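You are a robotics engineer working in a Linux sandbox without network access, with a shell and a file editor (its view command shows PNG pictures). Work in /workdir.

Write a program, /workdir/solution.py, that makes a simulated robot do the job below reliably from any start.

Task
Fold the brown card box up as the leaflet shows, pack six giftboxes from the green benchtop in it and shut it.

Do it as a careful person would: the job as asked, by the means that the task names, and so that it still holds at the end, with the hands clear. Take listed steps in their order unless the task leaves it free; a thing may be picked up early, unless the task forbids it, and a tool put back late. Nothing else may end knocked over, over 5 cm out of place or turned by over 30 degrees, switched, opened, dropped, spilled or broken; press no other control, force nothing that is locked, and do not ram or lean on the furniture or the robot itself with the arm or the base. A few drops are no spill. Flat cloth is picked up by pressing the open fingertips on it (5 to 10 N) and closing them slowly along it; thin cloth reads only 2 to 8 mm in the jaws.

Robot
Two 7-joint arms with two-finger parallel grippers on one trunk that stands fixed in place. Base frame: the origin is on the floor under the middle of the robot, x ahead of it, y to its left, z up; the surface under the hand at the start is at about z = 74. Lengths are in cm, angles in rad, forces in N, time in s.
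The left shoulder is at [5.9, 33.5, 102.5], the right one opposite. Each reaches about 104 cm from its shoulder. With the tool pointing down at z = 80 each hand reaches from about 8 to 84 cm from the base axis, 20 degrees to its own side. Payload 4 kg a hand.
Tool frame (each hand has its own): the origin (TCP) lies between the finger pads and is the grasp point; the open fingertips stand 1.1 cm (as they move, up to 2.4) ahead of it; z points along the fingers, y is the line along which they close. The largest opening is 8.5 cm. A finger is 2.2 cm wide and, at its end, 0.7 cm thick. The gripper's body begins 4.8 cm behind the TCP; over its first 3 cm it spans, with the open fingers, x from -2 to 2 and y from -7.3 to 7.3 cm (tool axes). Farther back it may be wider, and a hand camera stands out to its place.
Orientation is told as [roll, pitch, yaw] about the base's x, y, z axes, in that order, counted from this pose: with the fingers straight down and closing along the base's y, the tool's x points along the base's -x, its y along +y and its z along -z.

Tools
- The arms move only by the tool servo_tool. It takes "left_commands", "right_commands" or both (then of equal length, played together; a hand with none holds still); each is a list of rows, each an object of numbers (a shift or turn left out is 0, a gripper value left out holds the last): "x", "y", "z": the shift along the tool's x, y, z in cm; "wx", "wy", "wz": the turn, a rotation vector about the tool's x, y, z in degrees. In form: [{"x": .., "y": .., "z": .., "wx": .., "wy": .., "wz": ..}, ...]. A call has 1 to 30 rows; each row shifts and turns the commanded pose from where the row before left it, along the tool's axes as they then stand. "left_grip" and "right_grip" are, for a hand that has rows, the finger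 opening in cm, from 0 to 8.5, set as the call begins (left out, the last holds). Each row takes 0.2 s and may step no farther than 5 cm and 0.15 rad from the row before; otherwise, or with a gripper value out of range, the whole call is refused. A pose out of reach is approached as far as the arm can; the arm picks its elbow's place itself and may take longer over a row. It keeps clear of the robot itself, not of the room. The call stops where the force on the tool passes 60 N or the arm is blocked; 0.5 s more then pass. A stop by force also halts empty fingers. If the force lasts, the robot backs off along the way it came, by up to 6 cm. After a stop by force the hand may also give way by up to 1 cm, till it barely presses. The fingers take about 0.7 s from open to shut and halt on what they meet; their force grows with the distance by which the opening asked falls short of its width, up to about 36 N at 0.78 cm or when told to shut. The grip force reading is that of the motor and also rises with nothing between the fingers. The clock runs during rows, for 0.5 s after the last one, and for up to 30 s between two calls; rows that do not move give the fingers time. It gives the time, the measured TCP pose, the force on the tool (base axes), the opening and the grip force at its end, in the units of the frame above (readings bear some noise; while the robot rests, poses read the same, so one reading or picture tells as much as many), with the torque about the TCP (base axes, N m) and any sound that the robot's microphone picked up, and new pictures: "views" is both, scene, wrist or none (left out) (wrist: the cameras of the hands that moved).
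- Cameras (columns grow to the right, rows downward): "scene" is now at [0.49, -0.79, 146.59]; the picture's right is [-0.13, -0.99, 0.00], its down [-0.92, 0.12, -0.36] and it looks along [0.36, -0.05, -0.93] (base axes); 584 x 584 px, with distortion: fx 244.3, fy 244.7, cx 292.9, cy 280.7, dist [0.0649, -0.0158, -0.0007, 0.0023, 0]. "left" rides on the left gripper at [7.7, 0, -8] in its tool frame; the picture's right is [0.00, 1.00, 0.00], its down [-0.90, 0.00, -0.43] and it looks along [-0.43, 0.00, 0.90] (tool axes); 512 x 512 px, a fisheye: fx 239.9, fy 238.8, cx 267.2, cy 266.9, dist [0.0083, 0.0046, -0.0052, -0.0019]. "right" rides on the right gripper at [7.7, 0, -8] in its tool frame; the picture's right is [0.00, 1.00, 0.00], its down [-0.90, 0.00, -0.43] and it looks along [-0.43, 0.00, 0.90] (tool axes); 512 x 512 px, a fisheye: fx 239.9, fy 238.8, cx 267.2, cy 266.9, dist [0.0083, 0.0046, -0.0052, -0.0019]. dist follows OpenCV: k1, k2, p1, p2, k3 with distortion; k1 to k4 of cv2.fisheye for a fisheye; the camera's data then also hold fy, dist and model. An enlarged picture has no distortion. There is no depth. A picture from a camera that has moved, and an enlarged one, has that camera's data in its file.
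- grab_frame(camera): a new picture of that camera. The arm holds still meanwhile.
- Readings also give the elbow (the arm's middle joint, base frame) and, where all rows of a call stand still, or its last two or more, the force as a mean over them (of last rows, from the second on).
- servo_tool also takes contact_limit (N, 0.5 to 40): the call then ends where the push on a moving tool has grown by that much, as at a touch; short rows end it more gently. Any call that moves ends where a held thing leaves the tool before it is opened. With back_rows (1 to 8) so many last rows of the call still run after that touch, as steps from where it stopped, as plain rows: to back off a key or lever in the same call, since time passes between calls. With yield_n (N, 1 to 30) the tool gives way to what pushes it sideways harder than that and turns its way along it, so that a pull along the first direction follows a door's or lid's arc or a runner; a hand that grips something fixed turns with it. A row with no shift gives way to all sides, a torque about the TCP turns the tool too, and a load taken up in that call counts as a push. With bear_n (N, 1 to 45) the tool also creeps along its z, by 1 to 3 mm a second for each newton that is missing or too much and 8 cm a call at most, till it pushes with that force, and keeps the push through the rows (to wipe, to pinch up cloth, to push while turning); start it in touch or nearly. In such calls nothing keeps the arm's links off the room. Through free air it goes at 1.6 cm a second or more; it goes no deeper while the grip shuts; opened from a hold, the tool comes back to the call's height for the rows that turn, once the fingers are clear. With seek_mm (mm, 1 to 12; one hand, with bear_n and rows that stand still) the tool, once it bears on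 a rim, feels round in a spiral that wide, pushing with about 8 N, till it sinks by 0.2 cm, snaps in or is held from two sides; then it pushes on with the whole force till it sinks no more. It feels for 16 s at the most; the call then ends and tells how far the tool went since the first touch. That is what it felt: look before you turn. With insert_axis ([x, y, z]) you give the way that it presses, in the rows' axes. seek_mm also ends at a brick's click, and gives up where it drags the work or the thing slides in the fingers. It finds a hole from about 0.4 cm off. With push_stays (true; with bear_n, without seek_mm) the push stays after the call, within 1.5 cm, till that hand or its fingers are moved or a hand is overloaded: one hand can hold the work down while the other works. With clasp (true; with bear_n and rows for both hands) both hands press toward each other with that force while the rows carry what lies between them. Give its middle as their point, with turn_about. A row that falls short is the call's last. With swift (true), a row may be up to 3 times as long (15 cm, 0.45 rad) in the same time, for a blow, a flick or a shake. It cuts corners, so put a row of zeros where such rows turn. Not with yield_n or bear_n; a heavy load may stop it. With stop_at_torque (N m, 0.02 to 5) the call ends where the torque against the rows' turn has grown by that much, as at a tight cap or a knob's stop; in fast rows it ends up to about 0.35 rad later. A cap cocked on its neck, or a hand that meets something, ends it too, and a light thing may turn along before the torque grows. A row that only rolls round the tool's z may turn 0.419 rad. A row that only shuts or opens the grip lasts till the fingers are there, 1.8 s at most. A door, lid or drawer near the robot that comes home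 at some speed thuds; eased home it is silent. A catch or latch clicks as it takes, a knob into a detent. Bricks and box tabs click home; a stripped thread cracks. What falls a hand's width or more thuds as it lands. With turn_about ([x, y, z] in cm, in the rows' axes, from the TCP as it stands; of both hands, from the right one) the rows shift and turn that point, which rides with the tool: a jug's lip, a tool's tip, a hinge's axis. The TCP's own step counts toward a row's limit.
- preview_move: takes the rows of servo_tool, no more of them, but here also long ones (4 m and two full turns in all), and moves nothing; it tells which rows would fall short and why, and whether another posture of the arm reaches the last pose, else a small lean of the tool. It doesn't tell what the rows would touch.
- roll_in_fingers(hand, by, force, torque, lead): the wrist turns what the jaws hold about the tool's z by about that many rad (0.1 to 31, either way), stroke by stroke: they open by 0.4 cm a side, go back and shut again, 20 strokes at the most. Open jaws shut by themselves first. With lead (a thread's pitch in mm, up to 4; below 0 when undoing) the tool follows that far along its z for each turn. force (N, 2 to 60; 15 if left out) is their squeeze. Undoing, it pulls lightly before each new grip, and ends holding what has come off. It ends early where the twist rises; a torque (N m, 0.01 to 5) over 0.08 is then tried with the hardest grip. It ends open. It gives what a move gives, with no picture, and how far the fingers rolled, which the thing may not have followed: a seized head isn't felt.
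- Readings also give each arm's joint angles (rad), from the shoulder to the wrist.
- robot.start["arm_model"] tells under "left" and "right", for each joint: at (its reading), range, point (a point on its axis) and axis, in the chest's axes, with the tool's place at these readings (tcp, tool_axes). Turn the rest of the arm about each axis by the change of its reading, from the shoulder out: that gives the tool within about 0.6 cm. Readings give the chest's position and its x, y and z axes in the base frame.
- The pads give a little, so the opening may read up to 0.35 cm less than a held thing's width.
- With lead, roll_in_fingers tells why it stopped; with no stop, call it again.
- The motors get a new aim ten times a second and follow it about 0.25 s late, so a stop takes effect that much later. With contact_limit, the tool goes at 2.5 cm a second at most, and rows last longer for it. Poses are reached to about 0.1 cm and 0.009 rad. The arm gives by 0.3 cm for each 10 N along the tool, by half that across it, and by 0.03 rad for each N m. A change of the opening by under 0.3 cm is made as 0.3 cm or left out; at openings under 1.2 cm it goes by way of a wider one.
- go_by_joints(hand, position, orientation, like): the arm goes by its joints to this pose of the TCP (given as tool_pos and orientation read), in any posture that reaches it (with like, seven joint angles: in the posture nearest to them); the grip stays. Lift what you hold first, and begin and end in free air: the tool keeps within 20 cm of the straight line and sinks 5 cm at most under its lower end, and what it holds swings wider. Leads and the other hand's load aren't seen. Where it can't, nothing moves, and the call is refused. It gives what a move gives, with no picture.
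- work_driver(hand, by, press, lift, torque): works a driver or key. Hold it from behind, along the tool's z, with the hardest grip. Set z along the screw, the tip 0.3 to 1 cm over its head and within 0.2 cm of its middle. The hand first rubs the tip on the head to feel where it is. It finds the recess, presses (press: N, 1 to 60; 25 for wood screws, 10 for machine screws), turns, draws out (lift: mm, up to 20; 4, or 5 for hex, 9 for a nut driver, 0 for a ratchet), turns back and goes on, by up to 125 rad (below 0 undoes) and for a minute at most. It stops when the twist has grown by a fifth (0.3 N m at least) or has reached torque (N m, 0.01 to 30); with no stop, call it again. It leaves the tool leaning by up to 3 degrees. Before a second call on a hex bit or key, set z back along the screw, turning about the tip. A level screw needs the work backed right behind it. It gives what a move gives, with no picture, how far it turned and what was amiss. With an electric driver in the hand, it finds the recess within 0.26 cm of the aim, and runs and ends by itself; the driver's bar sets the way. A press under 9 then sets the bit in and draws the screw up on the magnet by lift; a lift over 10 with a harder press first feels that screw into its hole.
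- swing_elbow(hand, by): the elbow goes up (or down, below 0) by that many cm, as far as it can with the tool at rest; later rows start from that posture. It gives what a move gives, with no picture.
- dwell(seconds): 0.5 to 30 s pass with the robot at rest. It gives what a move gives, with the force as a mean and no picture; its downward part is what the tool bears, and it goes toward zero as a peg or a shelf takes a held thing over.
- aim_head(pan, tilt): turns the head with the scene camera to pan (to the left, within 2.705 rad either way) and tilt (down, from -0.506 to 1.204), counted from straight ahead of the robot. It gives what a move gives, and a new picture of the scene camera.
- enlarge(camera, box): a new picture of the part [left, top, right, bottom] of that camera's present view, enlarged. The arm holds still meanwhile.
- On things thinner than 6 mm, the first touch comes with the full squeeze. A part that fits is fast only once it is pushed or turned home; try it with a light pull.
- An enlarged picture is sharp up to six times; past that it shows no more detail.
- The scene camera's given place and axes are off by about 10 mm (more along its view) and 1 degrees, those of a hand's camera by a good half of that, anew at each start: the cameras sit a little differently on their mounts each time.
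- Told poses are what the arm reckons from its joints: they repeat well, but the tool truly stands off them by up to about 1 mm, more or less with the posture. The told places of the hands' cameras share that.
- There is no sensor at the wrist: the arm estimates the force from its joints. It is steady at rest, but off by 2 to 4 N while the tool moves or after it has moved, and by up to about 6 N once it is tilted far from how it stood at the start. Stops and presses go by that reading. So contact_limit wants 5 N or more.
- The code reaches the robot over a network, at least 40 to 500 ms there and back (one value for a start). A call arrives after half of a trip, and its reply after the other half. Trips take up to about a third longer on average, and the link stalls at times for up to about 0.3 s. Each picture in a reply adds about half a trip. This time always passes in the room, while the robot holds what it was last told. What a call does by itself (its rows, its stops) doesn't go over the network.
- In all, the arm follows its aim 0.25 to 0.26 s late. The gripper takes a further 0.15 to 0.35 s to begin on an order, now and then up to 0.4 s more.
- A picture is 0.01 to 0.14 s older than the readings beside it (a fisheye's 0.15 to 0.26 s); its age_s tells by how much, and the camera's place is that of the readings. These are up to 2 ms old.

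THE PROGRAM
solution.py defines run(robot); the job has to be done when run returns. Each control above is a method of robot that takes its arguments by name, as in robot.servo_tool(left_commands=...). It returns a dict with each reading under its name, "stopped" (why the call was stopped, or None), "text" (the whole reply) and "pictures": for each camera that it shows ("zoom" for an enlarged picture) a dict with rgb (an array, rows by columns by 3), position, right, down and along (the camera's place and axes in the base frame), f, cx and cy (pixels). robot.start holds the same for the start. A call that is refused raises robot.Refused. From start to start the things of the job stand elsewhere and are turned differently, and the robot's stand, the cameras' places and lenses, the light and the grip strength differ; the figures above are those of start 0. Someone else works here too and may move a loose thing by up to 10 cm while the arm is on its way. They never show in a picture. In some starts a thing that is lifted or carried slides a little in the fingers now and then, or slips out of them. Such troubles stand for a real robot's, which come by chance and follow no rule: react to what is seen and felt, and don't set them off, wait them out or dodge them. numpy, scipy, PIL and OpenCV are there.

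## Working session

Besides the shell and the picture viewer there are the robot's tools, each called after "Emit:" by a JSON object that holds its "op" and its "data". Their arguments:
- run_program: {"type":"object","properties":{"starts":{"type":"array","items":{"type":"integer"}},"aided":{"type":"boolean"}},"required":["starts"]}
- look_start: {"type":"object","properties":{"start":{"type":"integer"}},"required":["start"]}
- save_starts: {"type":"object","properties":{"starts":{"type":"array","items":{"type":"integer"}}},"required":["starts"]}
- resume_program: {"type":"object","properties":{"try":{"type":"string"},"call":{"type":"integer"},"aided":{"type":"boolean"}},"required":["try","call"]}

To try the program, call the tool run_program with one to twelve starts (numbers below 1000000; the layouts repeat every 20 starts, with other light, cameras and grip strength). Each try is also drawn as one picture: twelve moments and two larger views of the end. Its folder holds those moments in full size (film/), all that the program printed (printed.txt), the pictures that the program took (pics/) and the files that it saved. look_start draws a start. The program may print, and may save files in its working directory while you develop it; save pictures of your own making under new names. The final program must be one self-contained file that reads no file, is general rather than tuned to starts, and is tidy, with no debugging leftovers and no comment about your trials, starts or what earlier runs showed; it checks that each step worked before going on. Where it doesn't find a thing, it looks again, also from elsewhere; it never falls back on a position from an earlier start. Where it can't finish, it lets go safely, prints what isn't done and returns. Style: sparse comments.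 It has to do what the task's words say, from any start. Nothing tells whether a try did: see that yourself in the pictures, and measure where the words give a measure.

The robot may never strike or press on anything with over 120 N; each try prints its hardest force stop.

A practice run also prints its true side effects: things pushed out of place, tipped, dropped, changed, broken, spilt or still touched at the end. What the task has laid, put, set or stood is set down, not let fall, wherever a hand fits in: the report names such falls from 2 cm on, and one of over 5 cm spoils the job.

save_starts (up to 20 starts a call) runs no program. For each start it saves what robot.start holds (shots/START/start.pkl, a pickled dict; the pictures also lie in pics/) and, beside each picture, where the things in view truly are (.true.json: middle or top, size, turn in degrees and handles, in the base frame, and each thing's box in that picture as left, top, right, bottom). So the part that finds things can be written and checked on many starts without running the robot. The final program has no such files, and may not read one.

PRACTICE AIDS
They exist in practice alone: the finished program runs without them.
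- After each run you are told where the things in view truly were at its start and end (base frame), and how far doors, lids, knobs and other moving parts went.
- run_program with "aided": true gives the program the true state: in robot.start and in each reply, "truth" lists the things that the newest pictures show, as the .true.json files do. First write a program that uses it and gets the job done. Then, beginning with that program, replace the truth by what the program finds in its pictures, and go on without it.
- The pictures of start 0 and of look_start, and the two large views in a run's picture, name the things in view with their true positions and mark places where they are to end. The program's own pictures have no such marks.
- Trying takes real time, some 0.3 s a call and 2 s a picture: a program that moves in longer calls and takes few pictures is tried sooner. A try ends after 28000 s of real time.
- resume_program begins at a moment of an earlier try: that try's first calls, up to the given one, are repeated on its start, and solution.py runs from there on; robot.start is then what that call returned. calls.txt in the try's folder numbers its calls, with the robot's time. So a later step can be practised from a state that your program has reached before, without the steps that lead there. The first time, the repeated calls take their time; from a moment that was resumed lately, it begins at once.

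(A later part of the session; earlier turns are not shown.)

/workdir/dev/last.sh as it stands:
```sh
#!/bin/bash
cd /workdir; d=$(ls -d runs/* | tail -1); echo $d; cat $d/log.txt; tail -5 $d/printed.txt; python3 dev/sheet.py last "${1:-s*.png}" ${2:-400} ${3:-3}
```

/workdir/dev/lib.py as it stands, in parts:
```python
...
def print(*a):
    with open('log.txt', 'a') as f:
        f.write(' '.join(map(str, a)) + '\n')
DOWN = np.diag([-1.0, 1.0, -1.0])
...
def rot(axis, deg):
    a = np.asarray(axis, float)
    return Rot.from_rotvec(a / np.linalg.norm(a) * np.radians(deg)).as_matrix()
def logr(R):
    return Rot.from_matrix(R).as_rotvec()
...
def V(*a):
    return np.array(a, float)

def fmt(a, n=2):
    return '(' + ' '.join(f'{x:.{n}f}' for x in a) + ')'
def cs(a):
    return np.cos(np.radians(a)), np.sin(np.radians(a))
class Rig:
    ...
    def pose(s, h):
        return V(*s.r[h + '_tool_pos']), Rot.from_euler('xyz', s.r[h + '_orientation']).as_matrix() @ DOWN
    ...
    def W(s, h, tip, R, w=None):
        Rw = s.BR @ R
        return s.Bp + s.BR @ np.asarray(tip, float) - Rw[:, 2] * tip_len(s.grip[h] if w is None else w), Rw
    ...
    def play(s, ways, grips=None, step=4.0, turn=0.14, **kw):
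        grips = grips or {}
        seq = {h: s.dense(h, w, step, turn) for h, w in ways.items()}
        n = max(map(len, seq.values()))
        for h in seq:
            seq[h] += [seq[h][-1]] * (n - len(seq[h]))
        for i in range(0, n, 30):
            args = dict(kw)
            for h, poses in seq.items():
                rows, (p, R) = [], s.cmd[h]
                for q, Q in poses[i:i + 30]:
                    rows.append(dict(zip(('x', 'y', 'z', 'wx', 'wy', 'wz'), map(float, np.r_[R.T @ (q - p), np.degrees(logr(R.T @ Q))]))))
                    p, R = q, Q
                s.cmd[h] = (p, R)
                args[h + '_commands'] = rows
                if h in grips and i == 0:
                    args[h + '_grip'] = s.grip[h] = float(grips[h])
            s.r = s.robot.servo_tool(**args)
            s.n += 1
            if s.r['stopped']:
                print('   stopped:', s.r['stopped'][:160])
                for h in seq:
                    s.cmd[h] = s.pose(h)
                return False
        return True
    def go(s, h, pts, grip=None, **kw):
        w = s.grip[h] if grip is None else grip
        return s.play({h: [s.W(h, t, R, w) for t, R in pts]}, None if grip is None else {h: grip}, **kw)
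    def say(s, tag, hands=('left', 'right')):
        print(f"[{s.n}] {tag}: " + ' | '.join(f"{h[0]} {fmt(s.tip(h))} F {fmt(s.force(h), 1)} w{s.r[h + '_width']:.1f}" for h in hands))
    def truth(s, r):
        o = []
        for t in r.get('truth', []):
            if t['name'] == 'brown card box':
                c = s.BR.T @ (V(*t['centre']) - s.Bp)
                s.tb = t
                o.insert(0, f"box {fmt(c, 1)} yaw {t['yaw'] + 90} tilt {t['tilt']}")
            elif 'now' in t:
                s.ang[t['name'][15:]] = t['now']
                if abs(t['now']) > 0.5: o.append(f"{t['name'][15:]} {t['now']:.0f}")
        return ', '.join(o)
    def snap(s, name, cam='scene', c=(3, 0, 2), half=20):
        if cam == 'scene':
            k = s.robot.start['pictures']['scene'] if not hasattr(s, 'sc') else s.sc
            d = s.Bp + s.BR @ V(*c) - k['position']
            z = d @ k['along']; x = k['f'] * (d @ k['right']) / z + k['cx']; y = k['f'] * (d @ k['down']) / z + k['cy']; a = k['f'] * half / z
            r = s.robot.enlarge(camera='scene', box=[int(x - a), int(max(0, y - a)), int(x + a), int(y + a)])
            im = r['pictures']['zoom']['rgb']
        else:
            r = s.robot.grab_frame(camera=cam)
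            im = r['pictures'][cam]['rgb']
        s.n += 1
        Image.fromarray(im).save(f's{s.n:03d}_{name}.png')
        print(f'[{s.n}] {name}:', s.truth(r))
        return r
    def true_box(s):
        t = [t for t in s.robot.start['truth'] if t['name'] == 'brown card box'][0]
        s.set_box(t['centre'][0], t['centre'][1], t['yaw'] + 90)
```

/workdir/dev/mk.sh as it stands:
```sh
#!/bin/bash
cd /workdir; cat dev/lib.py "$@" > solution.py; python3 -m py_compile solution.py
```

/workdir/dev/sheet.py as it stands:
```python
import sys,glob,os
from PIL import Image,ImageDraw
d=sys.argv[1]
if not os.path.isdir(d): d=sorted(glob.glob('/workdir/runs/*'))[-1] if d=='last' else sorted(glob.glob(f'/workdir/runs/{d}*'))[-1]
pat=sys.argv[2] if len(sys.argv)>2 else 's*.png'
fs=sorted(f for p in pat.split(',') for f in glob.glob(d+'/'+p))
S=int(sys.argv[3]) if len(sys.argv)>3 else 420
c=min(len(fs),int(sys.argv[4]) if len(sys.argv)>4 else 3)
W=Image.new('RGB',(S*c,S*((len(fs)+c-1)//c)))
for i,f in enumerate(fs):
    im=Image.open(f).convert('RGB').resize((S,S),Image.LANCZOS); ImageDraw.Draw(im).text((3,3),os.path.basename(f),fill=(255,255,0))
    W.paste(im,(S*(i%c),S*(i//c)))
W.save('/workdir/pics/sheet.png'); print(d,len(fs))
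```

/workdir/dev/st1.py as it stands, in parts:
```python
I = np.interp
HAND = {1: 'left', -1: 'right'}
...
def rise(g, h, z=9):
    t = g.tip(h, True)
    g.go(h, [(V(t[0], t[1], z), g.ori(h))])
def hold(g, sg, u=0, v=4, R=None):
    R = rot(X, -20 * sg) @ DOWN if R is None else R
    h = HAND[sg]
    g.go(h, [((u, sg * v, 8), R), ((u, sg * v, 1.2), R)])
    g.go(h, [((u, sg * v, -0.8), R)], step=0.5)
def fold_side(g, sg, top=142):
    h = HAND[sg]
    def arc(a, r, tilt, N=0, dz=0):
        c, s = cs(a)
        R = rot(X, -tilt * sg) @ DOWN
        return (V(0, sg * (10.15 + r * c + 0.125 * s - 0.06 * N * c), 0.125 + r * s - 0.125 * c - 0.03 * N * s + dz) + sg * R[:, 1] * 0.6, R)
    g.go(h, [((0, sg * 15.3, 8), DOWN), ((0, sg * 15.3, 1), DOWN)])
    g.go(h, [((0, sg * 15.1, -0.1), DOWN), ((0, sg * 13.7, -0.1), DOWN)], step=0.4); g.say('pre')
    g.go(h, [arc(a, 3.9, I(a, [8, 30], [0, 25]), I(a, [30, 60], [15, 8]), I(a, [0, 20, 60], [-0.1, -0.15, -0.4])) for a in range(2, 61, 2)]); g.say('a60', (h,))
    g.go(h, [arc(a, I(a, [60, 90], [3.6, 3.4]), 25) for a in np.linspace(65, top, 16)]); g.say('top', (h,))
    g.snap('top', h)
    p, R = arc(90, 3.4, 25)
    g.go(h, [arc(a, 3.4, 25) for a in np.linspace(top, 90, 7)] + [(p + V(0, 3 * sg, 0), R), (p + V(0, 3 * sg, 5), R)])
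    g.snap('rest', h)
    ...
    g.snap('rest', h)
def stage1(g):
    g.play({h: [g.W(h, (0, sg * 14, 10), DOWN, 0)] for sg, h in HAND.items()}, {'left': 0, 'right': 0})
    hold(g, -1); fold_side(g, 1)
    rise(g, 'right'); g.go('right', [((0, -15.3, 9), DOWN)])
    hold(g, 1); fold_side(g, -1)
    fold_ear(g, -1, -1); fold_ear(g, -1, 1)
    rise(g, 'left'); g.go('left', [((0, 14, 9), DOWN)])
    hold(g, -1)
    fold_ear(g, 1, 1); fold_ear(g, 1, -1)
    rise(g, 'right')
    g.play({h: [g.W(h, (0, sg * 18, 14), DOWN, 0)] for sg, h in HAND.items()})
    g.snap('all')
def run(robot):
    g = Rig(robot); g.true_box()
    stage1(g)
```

Emit:
{"op": "run_program", "data": {"starts": [0], "aided": true}}

```text
start 0: the program ran to its end; ended at 94 s after 48 calls; force stops 0; side effects: none; picture: runs/011_start0/film.png
truly, at the start (base frame, cm): brown card box middle [42.2, 2.9, 74.1], turned -91.0 degrees; giftbox middle [28.6, 23.1, 74.8], turned -115.0 degrees; brown card box inside top [42.4, 2.9, 74.3], turned -91.0 degrees; giftbox middle [42.4, 23.7, 74.8], turned -90.0 degrees; giftbox middle [52.7, -21.5, 74.8], turned -63.0 degrees; giftbox middle [29.4, -20.5, 74.8], turned -96.0 degrees; giftbox middle [51.0, 22.2, 74.8], turned -61.0 degrees; giftbox middle [38.8, -16.4, 74.8], turned -116.0 degrees; brown card box right back ear middle [51.0, -9.3, 74.1], turned to 0.0 degrees (shut 90.0, open 0.0); brown card box right lid wing middle [60.0, -8.6, 74.1], turned to 0.0 degrees (shut 90.0, open 0.0); brown card box right side middle [42.0, -9.2, 74.1], turned to 0.0 degrees (shut 90.0, open 0.0); brown card box left back ear middle [51.5, 14.8, 74.1], turned to 0.0 degrees (shut 90.0, open 0.0); brown card box left side middle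 [42.5, 15.0, 74.1], turned to 0.0 degrees (shut 90.0, open 0.0); brown card box back wall middle [51.3, 2.8, 74.1], turned to -0.0 degrees (shut 90.0, open 0.0); brown card box lid middle [59.9, 2.6, 74.1], turned to 0.0 degrees (shut 90.0, open 0.0); brown card box right front ear middle [32.7, -9.0, 74.1], turned to 0.0 degrees (shut 90.0, open 0.0)
truly, at the end (base frame, cm): brown card box middle [42.3, 2.9, 74.2], turned -91.0 degrees; giftbox middle [28.6, 23.1, 74.8], turned -115.0 degrees; brown card box inside top [42.5, 2.9, 74.3], turned -91.0 degrees; giftbox middle [37.4, 20.0, 74.8], turned -96.0 degrees; giftbox middle [52.7, -21.5, 74.8], turned -63.0 degrees; giftbox middle [29.4, -20.5, 74.8], turned -96.0 degrees; giftbox middle [51.0, 22.2, 74.8], turned -61.0 degrees; giftbox middle [38.8, -16.4, 74.8], turned -116.0 degrees; brown card box left side middle [42.5, 13.7, 76.0], turned to 68.8 degrees (shut 90.0, open 0.0); brown card box right side middle [42.1, -9.1, 74.9], turned to 21.3 degrees (shut 90.0, open 0.0); brown card box left front ear middle [34.8, 11.8, 76.8], turned to 69.0 degrees (shut 90.0, open 0.0); brown card box left back ear middle [50.0, 11.6, 76.7], turned to 70.4 degrees (shut 90.0, open 0.0); brown card box right back ear middle [51.1, -9.2, 74.9], turned to 0.0 degrees (shut 90.0, open 0.0); brown card box right front ear middle [32.8, -8.9, 74.9], turned to 0.0 degrees (shut 90.0, open 0.0); brown card box right lid wing middle [60.0, -8.6, 74.2], turned to 0.0 degrees (shut 90.0, open 0.0); brown card box left lid wing middle [60.5, 13.7, 74.2], turned to 0.0 degrees (shut 90.0, open 0.0)
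truly, parts that move: brown card box right back ear turns from 90 (shut) to 0 (open) degrees: 0 at the start, 0 to 0 on the way, 0 at the end; brown card box right lid wing turns from 90 (shut) to 0 (open) degrees: 0 at the start, 0 to 0 on the way, 0 at the end; brown card box right side turns from 90 (shut) to 0 (open) degrees: 0 at the start, 0 to 47.2 on the way, 21.3 at the end; brown card box left back ear turns from 90 (shut) to 0 (open) degrees: 0 at the start, -3.4 to 133.2 on the way, 70.4 at the end; brown card box left side turns from 90 (shut) to 0 (open) degrees: 0 at the start, 0 to 136.4 on the way, 68.8 at the end; brown card box back wall turns from 90 (shut) to 0 (open) degrees: -0 at the start, -0 to -0 on the way, -0 at the end; brown card box lid turns from 90 (shut) to 0 (open) degrees: 0 at the start, 0 to 0 on the way, -0 at the end; brown card box right front ear turns from 90 (shut) to 0 (open) degrees: 0 at the start, 0 to 0 on the way, 0 at the end
```

```bash
/workdir/dev/last.sh 's*.png' 300 5
```

```text
runs/011_start0
[5] pre: l (-0.03 14.52 0.02) F (1.9 14.6 3.8) w0.0 | r (0.08 -4.00 0.25) F (-4.7 -4.0 25.3) w0.0
[6] a60: l (0.01 13.04 2.76) F (2.1 11.3 4.9) w0.0
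[7] top: l (-0.06 8.17 2.30) F (-0.9 4.9 6.9) w0.0
[8] top: box (0.1 0.0 0.1) yaw -1.0 tilt 0, left side 136, left front ear -3, left back ear -3
[10] rest: box (0.1 0.0 0.1) yaw -1.0 tilt 0, left side 72, left front ear -1
[16] pre: l (0.00 3.93 0.31) F (-3.2 4.7 26.7) w0.0 | r (-0.03 -14.54 -0.05) F (0.3 -14.6 5.5) w0.0
[17] a60: r (-0.01 -13.08 2.67) F (0.3 -10.8 4.0) w0.0
[18] top: r (-0.01 -8.05 2.06) F (-0.4 0.4 1.1) w0.0
[19] top: box (0.1 0.0 0.1) yaw -1.0 tilt 0, right side 21, left side 72, left front ear -1, left back ear -1
[21] rest: box (0.1 0.0 0.1) yaw -1.0 tilt 0, left side 72, right side 21, left front ear -1, left back ear -1
[23] ear: r (-5.61 -7.42 2.64) F (-0.8 0.1 0.3) w0.0
[24] ear: box (0.1 0.0 0.1) yaw -1.0 tilt 0, left side 72, right side 21, left front ear -1, left back ear -1
[26] rest: box (0.1 0.0 0.1) yaw -1.0 tilt 0, left side 72, left front ear -1, left back ear -1, right side 21
[28] ear: r (5.65 -7.41 2.72) F (1.5 -0.2 -1.7) w0.0
[29] ear: box (0.1 0.0 0.1) yaw -1.0 tilt 0, left side 72, right side 21, left front ear -1, left back ear -1
[31] rest: box (0.1 0.0 0.1) yaw -1.0 tilt 0, left side 72, left front ear -1, left back ear -1
[37] ear: l (5.56 7.36 2.69) F (1.5 -0.6 0.5) w0.0
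[38] ear: box (0.1 0.0 0.1) yaw -1.0 tilt 0, left back ear 133, left side 71, right side 21
[40] rest: box (0.1 0.0 0.1) yaw -1.0 tilt 0, left back ear 70, right side 21, left side 68
[42] ear: l (-5.68 7.41 2.66) F (0.4 -0.1 -0.4) w0.0
[43] ear: box (0.1 0.0 0.1) yaw -1.0 tilt 0, left front ear 128, left side 71, right side 21
[45] rest: box (0.1 0.0 0.1) yaw -1.0 tilt 0, left front ear 69, right side 21, left side 69
[48] all: box (0.1 0.0 0.2) yaw -1.0 tilt 0, left side 69, right side 21, left front ear 69, left back ear 70
/workdir/runs/011_start0 13
```

```bash
cd /workdir
python3 - <<'E'
s=open('/workdir/dev/st1.py').read()
a=s.index("    g.go(h, [arc(a, 3.9, I(a, [8, 30]"); b=s.index("def stage1")
s=s[:a]+'''    g.go(h, [arc(a, 3.9, I(a, [8, 30], [0, 20]), 15, I(a, [0, 20, 60], [-0.1, -0.15, -0.3])) for a in np.linspace(2, 52, 24)]); g.say('a52', (h,))
    g.snap('a52', h)
    R = arc(0, 0, 20)[1]
    g.go(h, [arc(40, 4.0, 20), ((0, sg * 15.6, 1.6), R), ((0, sg * 15.4, 0.4), R)], step=0.7)
    g.snap('r52', h)
    g.go(h, [((0, sg * 14.3, 0.4), R)] + [arc(a, I(a, [20, 60, 90], [3.3, 3.2, 3.3]), I(a, [20, 45], [20, 30]), 0, I(a, [20, 60, 80], [-0.45, -0.3, 0])) for a in range(20, 61, 4)], step=0.4); g.say('b60', (h,))
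    g.snap('b60', h)
    g.go(h, [arc(a, 3.3, I(a, [90, 130], [30, 20]), 0, I(a, [20, 60, 80], [-0.45, -0.3, 0])) for a in np.linspace(65, top, 16)]); g.say('top', (h,))
    g.snap('top', h)
    if sg < 0: g.robot.dwell(seconds=30); g.n += 1
    p, R = arc(90, 3.3, 20)
    g.go(h, [arc(a, 3.3, 20) for a in np.linspace(top, 90, 7)] + [(p + V(0, 3 * sg, 0), R), (p + V(0, 3 * sg, 5), R)])
    g.snap('rest', h)
def fold_ear(g, sg, su, gap=1.3):
    h = HAND[sg]; w = 5.0
    def arc(a):
        c, s = cs(a)
        e, n = V(su * c, -sg * s, 0), V(su * s, sg * c, 0)
        corner = V(su * 6.85, sg * 10.9, 2.5) + 2.6 * e + 0.125 * n
        off = V(su * 1.1 * np.clip(s * 3, -1, 1), sg * I(a, [70, 110], [1.4, 0]), 0)
        return (corner + off + V(0, sg * w / 2, 0), DOWN)
    p = arc(-20)[0]
    g.go(h, [(p + V(0, 0, 4), DOWN)], grip=w)
    g.go(h, [(p, DOWN)] + [arc(a) for a in np.linspace(-10, 125, 15)] + [(V(su * 4.4, sg * 10.9, 2.5), DOWN)], step=1.5); g.say('ear', (h,))
    g.snap('ear', h)
    g.go(h, [(V(su * 4.4, sg * 10.4, 2.0), DOWN)] * 5, grip=gap); g.say('pinch', (h,))
    g.snap('pinch', h)
    g.go(h, [(V(su * 4.4, sg * 10.4, 2.5), DOWN)] * 2, grip=w)
    g.go(h, [(V(su * 5.5, sg * 10.4, 3.5), DOWN), (V(su * 7, sg * 10.4, 7), DOWN)], step=1)
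    g.snap('rest', h)
'''+s[b:]
s=s.replace("fold_ear(g, -1, 1)","fold_ear(g, -1, 1, 0.8)").replace("fold_ear(g, 1, 1)","fold_ear(g, 1, 1, 1.8)")
s=s.replace("""    rise(g, 'left'); g.go('left', [((0, 14, 9), DOWN)])
    hold(g, -1)""","""    rise(g, 'left'); g.go('left', [((0, 14, 9), DOWN)])
    g.go('right', [((0, -8, 9), DOWN)], grip=0)
    hold(g, -1)""")
s=s.replace("""    g.play({h: [g.W(h, (0, sg * 18, 14), DOWN, 0)] for sg, h in HAND.items()})
    g.snap('all')""","""    g.snap('all')
    g.play({h: [g.W(h, (0, sg * 18, 14), DOWN, 0)] for sg, h in HAND.items()}, {'left': 0}, views='both')
    print(g.n, g.truth(g.r))""")
open('/workdir/dev/st1.py','w').write(s)
E
dev/mk.sh dev/st1.py
```

```text
(no output)
```

Emit:
{"op": "run_program", "data": {"starts": [0], "aided": true}}

```text
start 0: the program ran to its end; ended at 154 s after 72 calls; force stops 0; side effects: none; picture: runs/012_start0/film.png
truly, at the start (base frame, cm): brown card box middle [42.2, 2.9, 74.1], turned -91.0 degrees; giftbox middle [28.6, 23.1, 74.8], turned -115.0 degrees; brown card box inside top [42.4, 2.9, 74.3], turned -91.0 degrees; giftbox middle [42.4, 23.7, 74.8], turned -90.0 degrees; giftbox middle [52.7, -21.5, 74.8], turned -63.0 degrees; giftbox middle [29.4, -20.5, 74.8], turned -96.0 degrees; giftbox middle [51.0, 22.2, 74.8], turned -61.0 degrees; giftbox middle [38.8, -16.4, 74.8], turned -116.0 degrees; brown card box right back ear middle [51.0, -9.3, 74.1], turned to 0.0 degrees (shut 90.0, open 0.0); brown card box right lid wing middle [60.0, -8.6, 74.1], turned to 0.0 degrees (shut 90.0, open 0.0); brown card box right side middle [42.0, -9.2, 74.1], turned to 0.0 degrees (shut 90.0, open 0.0); brown card box left back ear middle [51.5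, 14.8, 74.1], turned to 0.0 degrees (shut 90.0, open 0.0); brown card box left side middle [42.5, 15.0, 74.1], turned to 0.0 degrees (shut 90.0, open 0.0); brown card box back wall middle [51.3, 2.8, 74.1], turned to -0.0 degrees (shut 90.0, open 0.0); brown card box lid middle [59.9, 2.6, 74.1], turned to 0.0 degrees (shut 90.0, open 0.0); brown card box right front ear middle [32.7, -9.0, 74.1], turned to 0.0 degrees (shut 90.0, open 0.0)
truly, at the end (base frame, cm): brown card box middle [43.0, 2.8, 74.2], turned -95.0 degrees; giftbox middle [28.6, 23.1, 74.8], turned -115.0 degrees; brown card box inside top [43.1, 2.8, 74.3], turned -95.0 degrees; giftbox middle [42.4, 23.7, 74.8], turned -90.0 degrees; giftbox middle [52.7, -21.5, 74.8], turned -63.0 degrees; giftbox middle [29.4, -20.5, 74.8], turned -96.0 degrees; giftbox middle [51.0, 22.2, 74.8], turned -61.0 degrees; giftbox middle [38.8, -16.4, 74.8], turned -116.0 degrees; brown card box right side middle [42.0, -7.8, 76.1], turned to 75.0 degrees (shut 90.0, open 0.0); brown card box left side middle [44.0, 13.5, 76.0], turned to 71.7 degrees (shut 90.0, open 0.0); brown card box left front ear middle [34.8, 14.3, 76.0], turned to 1.4 degrees (shut 90.0, open 0.0); brown card box right back ear middle [48.8, -6.3, 76.6], turned to 92.6 degrees (shut 90.0, open 0.0); brown card box right front ear middle [35.4, -4.8, 76.7], turned to 90.6 degrees (shut 90.0, open 0.0); brown card box left back ear middle [50.6, 10.8, 76.7], turned to 89.6 degrees (shut 90.0, open 0.0); brown card box right lid wing middle [59.8, -10.0, 74.2], turned to 0.0 degrees (shut 90.0, open 0.0); brown card box front wall middle [33.9, 3.7, 74.2], turned to 0.0 degrees (shut 90.0, open 0.0)
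truly, parts that move: brown card box right back ear turns from 90 (shut) to 0 (open) degrees: 0 at the start, -3.9 to 172 on the way, 92.6 at the end; brown card box right lid wing turns from 90 (shut) to 0 (open) degrees: 0 at the start, 0 to 0 on the way, 0 at the end; brown card box right side turns from 90 (shut) to 0 (open) degrees: 0 at the start, 0 to 136.2 on the way, 75 at the end; brown card box left back ear turns from 90 (shut) to 0 (open) degrees: 0 at the start, -2.2 to 165.7 on the way, 89.6 at the end; brown card box left side turns from 90 (shut) to 0 (open) degrees: 0 at the start, 0 to 135.6 on the way, 71.7 at the end; brown card box back wall turns from 90 (shut) to 0 (open) degrees: -0 at the start, -0 to -0 on the way, 0 at the end; brown card box lid turns from 90 (shut) to 0 (open) degrees: 0 at the start, 0 to 0 on the way, 0 at the end; brown card box right front ear turns from 90 (shut) to 0 (open) degrees: 0 at the start, -3.9 to 168.1 on the way, 90.6 at the end
```

```bash
/workdir/dev/last.sh 's*.png' 300 5 | sed 's/box (0.[01] -*0.[01] 0.1) yaw -1.0 tilt 0//; s/left /L/g; s/right /R/g'
```

```text
runs/012_start0
[5] pre: l (-0.03 14.52 0.02) F (1.9 14.6 3.8) w0.0 | r (0.08 -4.00 0.25) F (-4.7 -4.0 25.3) w0.0
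[6] a52: l (-0.01 13.39 2.43) F (0.3 14.6 4.6) w0.0
[7] a52: , Lside 42
[9] r52: , Lside 17
[10] b60: l (-0.03 12.85 2.35) F (-0.6 9.9 5.2) w0.0
[11] b60: , Lside 56
[12] top: l (-0.03 8.38 2.24) F (0.7 5.2 5.7) w0.0
[13] top: , Lside 136, Lfront ear -2, Lback ear -2
[15] rest: , Lside 72, Lfront ear -1
[21] pre: l (-0.05 4.03 0.31) F (-3.8 2.8 26.4) w0.0 | r (-0.06 -14.49 -0.04) F (0.1 -13.4 5.6) w0.0
[22] a52: r (-0.01 -13.35 2.39) F (-1.3 -12.5 4.9) w0.0
[23] a52: , Rside 42, Lside 72, Lfront ear -1, Lback ear -1
[25] r52: , Rside 18, Lside 72, Lfront ear -1, Lback ear -1
[26] b60: r (-0.03 -12.83 2.30) F (0.8 -9.2 4.3) w0.0
[27] b60: , Rside 54, Lside 72, Lfront ear -1, Lback ear -1
[28] top: r (-0.01 -8.35 2.21) F (-0.9 -5.5 6.2) w0.0
[29] top: , Rside 135, Lside 72, Rback ear -2, Rfront ear -2, Lfront ear -1, Lback ear -1
[32] rest: box (0.2 0.0 0.1) yaw -1.0 tilt 0, Lside 72, Rside 81, Lfront ear -1, Lback ear -1, Rfront ear -1
[34] ear: r (-4.42 -10.91 2.44) F (-2.5 -0.2 1.7) w5.0
[35] ear: box (0.2 0.0 0.1) yaw -1.0 tilt 0, Rfront ear 149, Rside 79, Lside 72, Lfront ear -1, Lback ear -1
[36] pinch: r (-4.45 -10.41 1.96) F (-0.4 -2.0 1.1) w1.4
[37] pinch: box (0.2 0.0 0.1) yaw -1.0 tilt 0, Rfront ear 168, Rside 78, Lside 72, Lfront ear -1, Lback ear -1
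[40] rest: box (0.2 0.0 0.1) yaw -1.0 tilt 0, Lside 72, Rfront ear 91, Rside 75, Lfront ear -1, Lback ear -1
[42] ear: r (4.41 -10.84 2.54) F (1.3 1.6 -0.3) w5.0
[43] ear: box (0.2 0.0 0.1) yaw -1.0 tilt 0, Rback ear 149, Rside 78, Lside 72, Lfront ear -1, Lback ear -1, Rfront ear 91
[44] pinch: r (4.38 -10.07 1.98) F (1.5 3.8 -0.5) w0.8
[45] pinch: box (0.2 -0.1 0.1) yaw -1.0 tilt 0, Rback ear 172, Rside 88, Lside 72, Lfront ear -1, Lback ear -1, Rfront ear 91
[48] rest: box (0.2 -0.1 0.1) yaw -1.0 tilt 0, Lside 72, Rback ear 93, Rside 75, Lfront ear -1, Lback ear -1
[55] ear: l (4.32 10.84 2.50) F (1.8 0.2 -0.6) w5.0
[56] ear: box (0.2 -0.1 0.1) yaw -1.0 tilt 0, Lback ear 149, Lside 69, Rside 75, Rfront ear 91, Rback ear 93
[57] pinch: l (4.37 10.38 1.95) F (1.1 1.6 0.3) w1.8
[58] pinch: box (0.2 0.0 0.1) yaw -1.0 tilt 0, Lback ear 166, Lside 73, Rside 75, Rfront ear 91, Rback ear 93
[61] rest: box (0.2 0.0 0.1) yaw -1.0 tilt 0, Rside 75, Lback ear 90, Rfront ear 91, Rback ear 93, Lside 57
[63] ear: l (-4.46 10.84 2.55) F (0.1 -0.6 -0.7) w5.0
[64] ear: box (0.9 0.0 0.1) yaw -6.0 tilt 0, Lfront ear 1, Rside 75, Lside 72, Rfront ear 91, Rback ear 93
[65] pinch: l (-4.50 10.35 2.05) F (-0.0 2.3 0.8) w1.3
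[66] pinch: box (0.9 0.0 0.1) yaw -6.0 tilt 0, Lfront ear 3, Rside 75, Lside 86, Rfront ear 91, Rback ear 93
[69] rest: box (0.9 0.0 0.1) yaw -6.0 tilt 0, Rside 75, Lfront ear 1, Rfront ear 91, Rback ear 93, Lside 72
[71] all: box (0.8 -0.1 0.2) yaw -5.0 tilt 0, Lfront ear 1, Rside 75, Lside 72, Rfront ear 91, Rback ear 93
72 box (0.8 -0.1 0.2) yaw -5.0 tilt 0, Rside 75, Lside 72, Lfront ear 1, Rback ear 93, Rfront ear 91, Lback ear 90
/workdir/runs/012_start0 23
```

```bash
cd /workdir
python3 - <<'E'
s=open('/workdir/dev/lib.py').read()
a=s.index("    def truth(s, r):"); b=s.index("    def snap(")
s=s[:a]+'''    def truth(s, r):
        o, a = '', {}
        for t in r.get('truth', []):
            if t['name'] == 'brown card box':
                c = s.BR.T @ (V(*t['centre']) - s.Bp)
                s.tb = t
                dy = t['yaw'] + 90 - np.degrees(logr(s.BR)[2])
                if np.abs(c - V(0, 0, 0.1)).max() > 0.25 or abs(dy) > 0.5 or t['tilt']: o = f"BOX {fmt(c, 1)} dyaw {dy:.0f} tilt {t['tilt']} "
            elif 'now' in t:
                s.ang[t['name'][15:]] = a[t['name'][15:]] = t['now']
        for tag, names in (('S', ['left side', 'right side']), ('EF', ['left front ear', 'right front ear']), ('EB', ['left back ear', 'right back ear']),
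                           ('F', ['front wall', 'wall top', 'inner wall']), ('B', ['back wall', 'lid', 'lid flap']), ('W', ['left lid wing', 'right lid wing'])):
            if any(abs(a.get(n, 0)) > 0.5 for n in names):
                o += tag + ':' + '/'.join(f'{a[n]:.0f}' if n in a else '?' for n in names) + ' '
        return o
    def look(s, name, cams=('scene',)):
        r = s.play({h: [s.cmd[h]] for h in s.cmd}, views='both')
        for c in cams: Image.fromarray(s.r['pictures'][c]['rgb']).save(f's{s.n:03d}_{name}_{c}.png')
        print(f'[{s.n}] {name}:', s.truth(s.r))
'''+s[b:]
s=s.replace("k = s.robot.start['pictures']['scene'] if not hasattr(s, 'sc') else s.sc","k = s.robot.start['pictures']['scene']")
open('/workdir/dev/lib.py','w').write(s)
s=open('/workdir/dev/st1.py').read()
s=s.replace("    if sg < 0: g.robot.dwell(seconds=30); g.n += 1\n","    for _ in range(1 if sg < 0 else 2): g.robot.dwell(seconds=10 if sg < 0 else 30); g.n += 1\n")
for t in ("; g.say('pre')","; g.say('a52', (h,))","    g.snap('a52', h)\n","    g.snap('r52', h)\n","; g.say('b60', (h,))","    g.snap('b60', h)\n","; g.say('top', (h,))","    g.snap('top', h)\n","; g.say('ear', (h,))","    g.snap('ear', h)\n","; g.say('pinch', (h,))","    g.snap('pinch', h)\n"): s=s.replace(t,'')
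s=s.replace("    g.go(h, [(V(su * 5.5, sg * 10.4, 3.5), DOWN), (V(su * 7, sg * 10.4, 7), DOWN)], step=1)","    g.go(h, [arc(a) for a in np.linspace(125, 65, 7)] + [(arc(65)[0] + V(0, 0, 4.5), DOWN)], step=1.5)")
s=s.replace("fold_ear(g, -1, 1, 0.8)","fold_ear(g, -1, 1)").replace("fold_ear(g, 1, 1, 1.8)","fold_ear(g, 1, 1)").replace("gap=1.3","gap=1.6")
s=s.replace("def run(robot):\n    g = Rig(robot); g.true_box()\n    stage1(g)\n","")
open('/workdir/dev/st1.py','w').write(s)
open('/workdir/dev/r1.py','w').write("def run(robot):\n    g = Rig(robot); g.true_box()\n    stage1(g)\n")
E
dev/mk.sh dev/st1.py dev/r1.py
```

```text
(no output)
```

Emit:
{"op": "run_program", "data": {"starts": [0], "aided": true}}

```text
start 0: the program ran to its end; ended at 192 s after 58 calls; force stops 0; side effects: none; picture: runs/013_start0/film.png
truly, at the start (base frame, cm): brown card box middle [42.2, 2.9, 74.1], turned -91.0 degrees; giftbox middle [28.6, 23.1, 74.8], turned -115.0 degrees; brown card box inside top [42.4, 2.9, 74.3], turned -91.0 degrees; giftbox middle [42.4, 23.7, 74.8], turned -90.0 degrees; giftbox middle [52.7, -21.5, 74.8], turned -63.0 degrees; giftbox middle [29.4, -20.5, 74.8], turned -96.0 degrees; giftbox middle [51.0, 22.2, 74.8], turned -61.0 degrees; giftbox middle [38.8, -16.4, 74.8], turned -116.0 degrees; brown card box right back ear middle [51.0, -9.3, 74.1], turned to 0.0 degrees (shut 90.0, open 0.0); brown card box right lid wing middle [60.0, -8.6, 74.1], turned to 0.0 degrees (shut 90.0, open 0.0); brown card box right side middle [42.0, -9.2, 74.1], turned to 0.0 degrees (shut 90.0, open 0.0); brown card box left back ear middle [51.5, 14.8, 74.1], turned to 0.0 degrees (shut 90.0, open 0.0); brown card box left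 side middle [42.5, 15.0, 74.1], turned to 0.0 degrees (shut 90.0, open 0.0); brown card box back wall middle [51.3, 2.8, 74.1], turned to -0.0 degrees (shut 90.0, open 0.0); brown card box lid middle [59.9, 2.6, 74.1], turned to 0.0 degrees (shut 90.0, open 0.0); brown card box right front ear middle [32.7, -9.0, 74.1], turned to 0.0 degrees (shut 90.0, open 0.0)
truly, at the end (base frame, cm): brown card box middle [42.6, 3.0, 74.2], turned -93.0 degrees; giftbox middle [28.6, 23.1, 74.8], turned -115.0 degrees; brown card box inside top [42.7, 3.0, 74.3], turned -93.0 degrees; giftbox middle [42.4, 23.7, 74.8], turned -90.0 degrees; giftbox middle [52.7, -21.5, 74.8], turned -63.0 degrees; giftbox middle [29.4, -20.5, 74.8], turned -96.0 degrees; giftbox middle [51.0, 22.2, 74.8], turned -61.0 degrees; giftbox middle [38.8, -16.4, 74.8], turned -116.0 degrees; brown card box left side middle [43.1, 13.6, 76.1], turned to 77.4 degrees (shut 90.0, open 0.0); brown card box right side middle [42.1, -7.7, 76.0], turned to 74.8 degrees (shut 90.0, open 0.0); brown card box left front ear middle [35.9, 11.5, 76.6], turned to 84.9 degrees (shut 90.0, open 0.0); brown card box right back ear middle [49.1, -5.8, 76.6], turned to 87.1 degrees (shut 90.0, open 0.0); brown card box right front ear middle [35.3, -5.0, 76.7], turned to 87.4 degrees (shut 90.0, open 0.0); brown card box left back ear middle [49.9, 11.1, 76.5], turned to 88.0 degrees (shut 90.0, open 0.0); brown card box right lid wing middle [60.0, -9.0, 74.2], turned to 0.0 degrees (shut 90.0, open 0.0); brown card box front wall middle [33.5, 3.4, 74.2], turned to 0.0 degrees (shut 90.0, open 0.0)
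truly, parts that move: brown card box right back ear turns from 90 (shut) to 0 (open) degrees: 0 at the start, -3.5 to 166.5 on the way, 87.1 at the end; brown card box right lid wing turns from 90 (shut) to 0 (open) degrees: 0 at the start, 0 to 0 on the way, 0 at the end; brown card box right side turns from 90 (shut) to 0 (open) degrees: 0 at the start, 0 to 136 on the way, 74.8 at the end; brown card box left back ear turns from 90 (shut) to 0 (open) degrees: 0 at the start, -4.7 to 165.7 on the way, 88 at the end; brown card box left side turns from 90 (shut) to 0 (open) degrees: 0 at the start, 0 to 136.5 on the way, 77.4 at the end; brown card box back wall turns from 90 (shut) to 0 (open) degrees: -0 at the start, -0 to -0 on the way, 0 at the end; brown card box lid turns from 90 (shut) to 0 (open) degrees: 0 at the start, 0 to 0 on the way, 0 at the end; brown card box right front ear turns from 90 (shut) to 0 (open) degrees: 0 at the start, -3.6 to 164.7 on the way, 87.4 at the end
```

```bash
/workdir/dev/last.sh 's*all*.png' 584 1; tail -2 $(ls -d /workdir/runs/* | tail -1)/calls.txt
```

```text
runs/013_start0
[13] rest: S:81/0 EF:-1/-0 
[26] rest: S:81/81 EF:-1/-1 EB:-1/? 
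[32] rest: S:81/75 EF:-1/88 EB:-1/? 
[38] rest: S:81/75 EF:-1/? EB:-1/87 
[49] rest: BOX (-0.0 0.1 0.1) dyaw 1 tilt 0 S:76/75 EF:?/87 EB:88/87 
[55] rest: BOX (0.5 0.2 0.1) dyaw -2 tilt 0 S:77/75 EF:85/87 EB:?/87 
[57] all: BOX (0.4 0.1 0.2) dyaw -2 tilt 0 S:77/75 EF:85/87 EB:?/87 
58 BOX (0.4 0.1 0.2) dyaw -2 tilt 0 S:77/75 EF:85/87 EB:88/87 
/workdir/runs/013_start0 1
57 189.7 s enlarge
58 191.6 s servo_tool
```

View /workdir/pics/sheet.png

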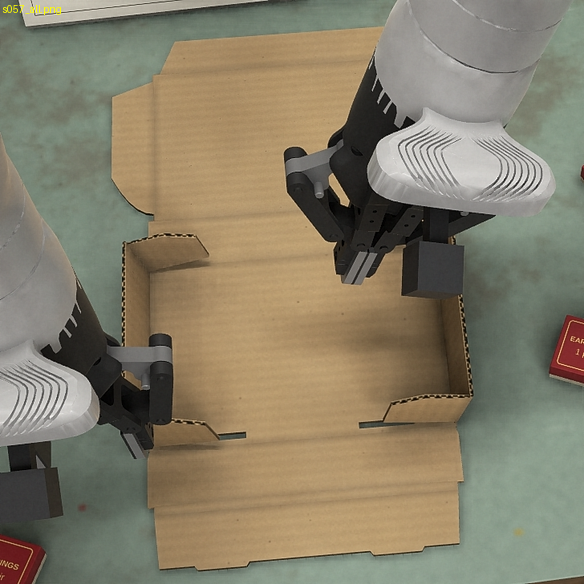

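```bash
cd /workdir
cat > dev/st2.py <<'E'
def lean_out(t):
    return rot(Y, -t) @ rot(Z, 90) @ DOWN
def front(g, u, z, t, w=0, back=0.6, v=0):
    R = lean_out(t)
    return (V(u, v, z) + R[:, 1] * (back + w / 2), R)
def stage2a(g):
    h = 'left'
    RH = rot(X, 20) @ rot(Y, 15) @ DOWN
    g.go('right', [((4, -4, 12), RH)], grip=0)
    hold(g, -1, 4, 4, RH)
    g.go(h, [((-14, 6, 12), lean_out(0)), front(g, -16.3, 6, 0), front(g, -16.3, 1, 0)])
    g.go(h, [front(g, -16.1, -0.1, 0), front(g, -15.05, -0.1, 0)], step=0.4); g.say('pre')
    g.snap('pre', h)
    def arc(a):
        c, s = cs(a)
        r = I(a, [0, 15, 60], [7.9, 7.85, 7.3])
        return front(g, -7.15 - r * c, -0.1 + 8.3 * s * I(a, [15, 60], [1, 0.92]), I(a, [5, 30], [0, 35]))
    for lo in (0, 15, 30, 45):
        g.go(h, [arc(a) for a in np.linspace(lo + 1.5, lo + 15, 10)]); g.say(f'a{lo + 15}', (h,))
        g.snap('a', 'right')
    g.go(h, [front(g, -14, 6, 35), front(g, -17, 4, 35)], step=0.7)
    g.look('rel', ('right', 'left'))
def run(robot):
    g = Rig(robot); g.true_box()
    stage2a(g)
E
dev/mk.sh dev/st1.py dev/st2.py
```

```text
(no output)
```

Emit:
{"op": "resume_program", "data": {"try": "runs/013_start0", "call": 58, "aided": true}}

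```text
start 0: the program ran to its end; ended at 221 s after 16 calls; force stops 0; side effects: order box is still touched; picture: runs/014_start0/film.png
truly, at the start (base frame, cm): brown card box middle [42.2, 2.9, 74.1], turned -91.0 degrees; giftbox middle [28.6, 23.1, 74.8], turned -115.0 degrees; brown card box inside top [42.4, 2.9, 74.3], turned -91.0 degrees; giftbox middle [42.4, 23.7, 74.8], turned -90.0 degrees; giftbox middle [52.7, -21.5, 74.8], turned -63.0 degrees; giftbox middle [29.4, -20.5, 74.8], turned -96.0 degrees; giftbox middle [51.0, 22.2, 74.8], turned -61.0 degrees; giftbox middle [38.8, -16.4, 74.8], turned -116.0 degrees; brown card box right back ear middle [51.0, -9.3, 74.1], turned to 0.0 degrees (shut 90.0, open 0.0); brown card box right lid wing middle [60.0, -8.6, 74.1], turned to 0.0 degrees (shut 90.0, open 0.0); brown card box right side middle [42.0, -9.2, 74.1], turned to 0.0 degrees (shut 90.0, open 0.0); brown card box left back ear middle [51.5, 14.8, 74.1], turned to 0.0 degrees (shut 90.0, open 0.0); brown card box left side middle [42.5, 15.0, 74.1], turned to 0.0 degrees (shut 90.0, open 0.0); brown card box back wall middle [51.3, 2.8, 74.1], turned to -0.0 degrees (shut 90.0, open 0.0); brown card box lid middle [59.9, 2.6, 74.1], turned to 0.0 degrees (shut 90.0, open 0.0); brown card box right front ear middle [32.7, -9.0, 74.1], turned to 0.0 degrees (shut 90.0, open 0.0)
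truly, at the end (base frame, cm): brown card box middle [42.8, 3.2, 74.1], turned -93.0 degrees; giftbox middle [28.6, 23.1, 74.8], turned -115.0 degrees; brown card box inside top [43.0, 3.2, 74.3], turned -93.0 degrees; giftbox middle [42.4, 23.7, 74.8], turned -90.0 degrees; giftbox middle [52.7, -21.5, 74.8], turned -63.0 degrees; giftbox middle [29.4, -20.5, 74.8], turned -96.0 degrees; giftbox middle [51.0, 22.2, 74.8], turned -61.0 degrees; giftbox middle [38.8, -16.4, 74.8], turned -116.0 degrees; brown card box right back ear middle [49.4, -5.6, 76.6], turned to 87.1 degrees (shut 90.0, open 0.0); brown card box back wall middle [52.0, 2.8, 74.1], turned to 0.0 degrees (shut 90.0, open 0.0); brown card box right side middle [42.3, -7.5, 76.0], turned to 74.8 degrees (shut 90.0, open 0.0); brown card box inner wall middle [29.2, 3.8, 74.2], turned to 0.7 degrees (shut 90.0, open 0.0); brown card box wall top middle [31.4, 3.7, 74.2], turned to 0.5 degrees (shut 90.0, open 0.0); brown card box front wall middle [33.7, 3.6, 74.2], turned to -0.0 degrees (shut 90.0, open 0.0); brown card box right front ear middle [35.5, -4.8, 76.7], turned to 87.4 degrees (shut 90.0, open 0.0); brown card box left back ear middle [50.1, 11.2, 76.5], turned to 88.0 degrees (shut 90.0, open 0.0)
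truly, parts that move: brown card box right back ear turns from 90 (shut) to 0 (open) degrees: 0 at the start, -3.5 to 166.5 on the way, 87.1 at the end; brown card box right lid wing turns from 90 (shut) to 0 (open) degrees: 0 at the start, 0 to 0 on the way, 0 at the end; brown card box right side turns from 90 (shut) to 0 (open) degrees: 0 at the start, 0 to 136 on the way, 74.8 at the end; brown card box left back ear turns from 90 (shut) to 0 (open) degrees: 0 at the start, -4.7 to 165.7 on the way, 88 at the end; brown card box left side turns from 90 (shut) to 0 (open) degrees: 0 at the start, 0 to 136.5 on the way, 77.4 at the end; brown card box back wall turns from 90 (shut) to 0 (open) degrees: -0 at the start, -0 to -0 on the way, 0 at the end; brown card box lid turns from 90 (shut) to 0 (open) degrees: 0 at the start, 0 to 0 on the way, -0 at the end; brown card box right front ear turns from 90 (shut) to 0 (open) degrees: 0 at the start, -3.6 to 164.7 on the way, 87.4 at the end
```

```bash
/workdir/dev/last.sh 's*.png' 330 4
```

```text
runs/014_start0
[5] pre: l (-15.94 -0.05 -0.00) F (-6.5 1.3 4.0) w0.0 | r (3.96 -3.92 0.49) F (-5.2 -6.6 28.5) w0.0
[6] pre: S:?/75 EF:85/87 EB:?/87 
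[7] a15: l (-15.46 -0.02 1.89) F (-2.2 -0.6 -1.1) w0.0
[8] a: S:?/75 EF:85/87 EB:?/87 F:9/5/4 
[9] a30: l (-14.28 -0.07 3.67) F (1.8 -0.5 0.1) w0.0
[10] a: S:?/75 EF:85/87 EB:?/87 F:-0/0/1 
[11] a45: l (-12.90 -0.10 5.23) F (0.3 -0.9 0.5) w0.0
[12] a: S:?/75 EF:85/87 EB:?/87 F:-0/0/1 
[13] a60: l (-11.21 -0.08 6.27) F (1.7 -2.9 -0.5) w0.0
[14] a: S:?/75 EF:85/87 EB:?/87 F:-0/0/1 
[16] rel: S:?/75 EF:?/87 EB:88/87 F:-0/0/1 
/workdir/runs/014_start0 7
```

```bash
cd /workdir && python3 - <<'E'
s=open('/workdir/dev/lib.py').read()
s=s.replace("            s.n += 1\n            if s.r['stopped']:","""            s.n += 1
            with open('rec.txt', 'a') as f:
                for h in s.cmd:
                    p, R = s.pose(h)
                    f.write(' '.join(map(str, [int(h == 'left'), s.grip[h], *(s.cmd[h][0] - p), *logr(s.cmd[h][1] @ R.T), *s.r[h + '_force'], *s.r[h + '_ft_torque'], *s.r[h + '_joint angles']])) + '\\n')
            if s.r['stopped']:""")
open('/workdir/dev/lib.py','w').write(s)
s=open('/workdir/dev/st2.py').read()
s=s.replace("r = I(a, [0, 15, 60], [7.9, 7.85, 7.3])","r = I(a, [0, 15, 30, 60], [7.8, 7.4, 7.0, 6.7])").replace("-0.1 + 8.3 * s * I(a, [15, 60], [1, 0.92]), I(a, [5, 30], [0, 35])","-0.1 + (r + 0.3) * s, I(a, [4, 20], [0, 35])").replace("-15.05","-14.95")
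s=s.replace("    hold(g, -1, 4, 4, RH)\n","""    g.go('right', [((4, -4, 1.2), RH)])
    g.go('right', [((4, -4, 0.5), RH), ((3.65, -4.35, -0.5), RH)], step=0.5)
""")
open('/workdir/dev/st2.py','w').write(s)
E
dev/mk.sh dev/st1.py dev/st2.py
```

```text
(no output)
```

Emit:
{"op": "resume_program", "data": {"try": "runs/013_start0", "call": 58, "aided": true}}

```text
start 0: the program ran to its end; ended at 223 s after 16 calls; force stops 0; side effects: order box is still touched; picture: runs/015_start0/film.png
truly, at the start (base frame, cm): brown card box middle [42.2, 2.9, 74.1], turned -91.0 degrees; giftbox middle [28.6, 23.1, 74.8], turned -115.0 degrees; brown card box inside top [42.4, 2.9, 74.3], turned -91.0 degrees; giftbox middle [42.4, 23.7, 74.8], turned -90.0 degrees; giftbox middle [52.7, -21.5, 74.8], turned -63.0 degrees; giftbox middle [29.4, -20.5, 74.8], turned -96.0 degrees; giftbox middle [51.0, 22.2, 74.8], turned -61.0 degrees; giftbox middle [38.8, -16.4, 74.8], turned -116.0 degrees; brown card box right back ear middle [51.0, -9.3, 74.1], turned to 0.0 degrees (shut 90.0, open 0.0); brown card box right lid wing middle [60.0, -8.6, 74.1], turned to 0.0 degrees (shut 90.0, open 0.0); brown card box right side middle [42.0, -9.2, 74.1], turned to 0.0 degrees (shut 90.0, open 0.0); brown card box left back ear middle [51.5, 14.8, 74.1], turned to 0.0 degrees (shut 90.0, open 0.0); brown card box left side middle [42.5, 15.0, 74.1], turned to 0.0 degrees (shut 90.0, open 0.0); brown card box back wall middle [51.3, 2.8, 74.1], turned to -0.0 degrees (shut 90.0, open 0.0); brown card box lid middle [59.9, 2.6, 74.1], turned to 0.0 degrees (shut 90.0, open 0.0); brown card box right front ear middle [32.7, -9.0, 74.1], turned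 to 0.0 degrees (shut 90.0, open 0.0)
truly, at the end (base frame, cm): brown card box middle [43.0, 3.0, 74.1], turned -93.0 degrees; giftbox middle [28.6, 23.1, 74.8], turned -115.0 degrees; brown card box inside top [43.1, 3.0, 74.3], turned -93.0 degrees; giftbox middle [42.4, 23.7, 74.8], turned -90.0 degrees; giftbox middle [52.7, -21.5, 74.8], turned -63.0 degrees; giftbox middle [29.4, -20.5, 74.8], turned -96.0 degrees; giftbox middle [51.0, 22.2, 74.8], turned -61.0 degrees; giftbox middle [38.8, -16.4, 74.8], turned -116.0 degrees; brown card box right back ear middle [49.4, -5.9, 76.6], turned to 87.1 degrees (shut 90.0, open 0.0); brown card box inner wall middle [29.7, 3.7, 75.7], turned to 0.0 degrees (shut 90.0, open 0.0); brown card box back wall middle [52.1, 2.4, 74.2], turned to 0.0 degrees (shut 90.0, open 0.0); brown card box right side middle [42.3, -7.7, 76.0], turned to 74.8 degrees (shut 90.0, open 0.0); brown card box wall top middle [31.6, 3.6, 74.6], turned to 25.8 degrees (shut 90.0, open 0.0); brown card box front wall middle [33.9, 3.5, 74.3], turned to 3.8 degrees (shut 90.0, open 0.0); brown card box right front ear middle [35.6, -4.9, 76.7], turned to 87.4 degrees (shut 90.0, open 0.0); brown card box left back ear middle [50.3, 10.9, 76.5], turned to 88.0 degrees (shut 90.0, open 0.0)
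truly, parts that move: brown card box right back ear turns from 90 (shut) to 0 (open) degrees: 0 at the start, 0 to 87.1 on the way, 87.1 at the end; brown card box right lid wing turns from 90 (shut) to 0 (open) degrees: 0 at the start, 0 to 0 on the way, 0 at the end; brown card box right side turns from 90 (shut) to 0 (open) degrees: 0 at the start, 0 to 74.8 on the way, 74.8 at the end; brown card box left back ear turns from 90 (shut) to 0 (open) degrees: 0 at the start, 0 to 88 on the way, 88 at the end; brown card box left side turns from 90 (shut) to 0 (open) degrees: 0 at the start, 0 to 77.4 on the way, 77.4 at the end; brown card box back wall turns from 90 (shut) to 0 (open) degrees: -0 at the start, -0 to -0 on the way, 0 at the end; brown card box lid turns from 90 (shut) to 0 (open) degrees: 0 at the start, 0 to 0 on the way, -0 at the end; brown card box right front ear turns from 90 (shut) to 0 (open) degrees: 0 at the start, 0 to 87.4 on the way, 87.4 at the end
```

```bash
/workdir/dev/last.sh 's*.png' 330 4
```

```text
runs/015_start0
[5] pre: l (-15.99 -0.04 0.02) F (-7.8 0.5 4.7) w0.0 | r (3.89 -4.01 0.48) F (-0.2 -1.3 21.6) w0.0
[6] pre: S:?/75 EF:85/87 EB:?/87 
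[7] a15: l (-15.24 0.11 1.64) F (-8.3 1.3 0.1) w0.0
[8] a: BOX (0.3 0.0 0.1) dyaw 0 tilt 0 S:?/75 EF:85/87 EB:?/87 F:6/7/6 
[9] a30: l (-14.29 0.02 3.21) F (-12.0 1.0 4.3) w0.0
[10] a: BOX (0.4 0.0 0.1) dyaw 0 tilt 0 S:?/75 EF:85/87 EB:?/87 F:10/16/14 
[11] a45: l (-12.67 0.03 4.60) F (-4.3 -1.2 2.4) w0.0
[12] a: BOX (0.4 0.0 0.1) dyaw 0 tilt 0 S:?/75 EF:85/87 EB:?/87 F:11/43/14 
[13] a60: l (-11.14 0.01 5.58) F (-2.3 -0.8 -0.1) w0.0
[14] a: BOX (0.4 0.0 0.1) dyaw 0 tilt 0 S:?/75 EF:85/87 EB:?/87 F:19/55/12 
[16] rel: BOX (0.4 0.0 0.1) dyaw 0 tilt 0 S:?/75 EF:?/87 EB:88/87 F:4/26/0 
/workdir/runs/015_start0 7
```

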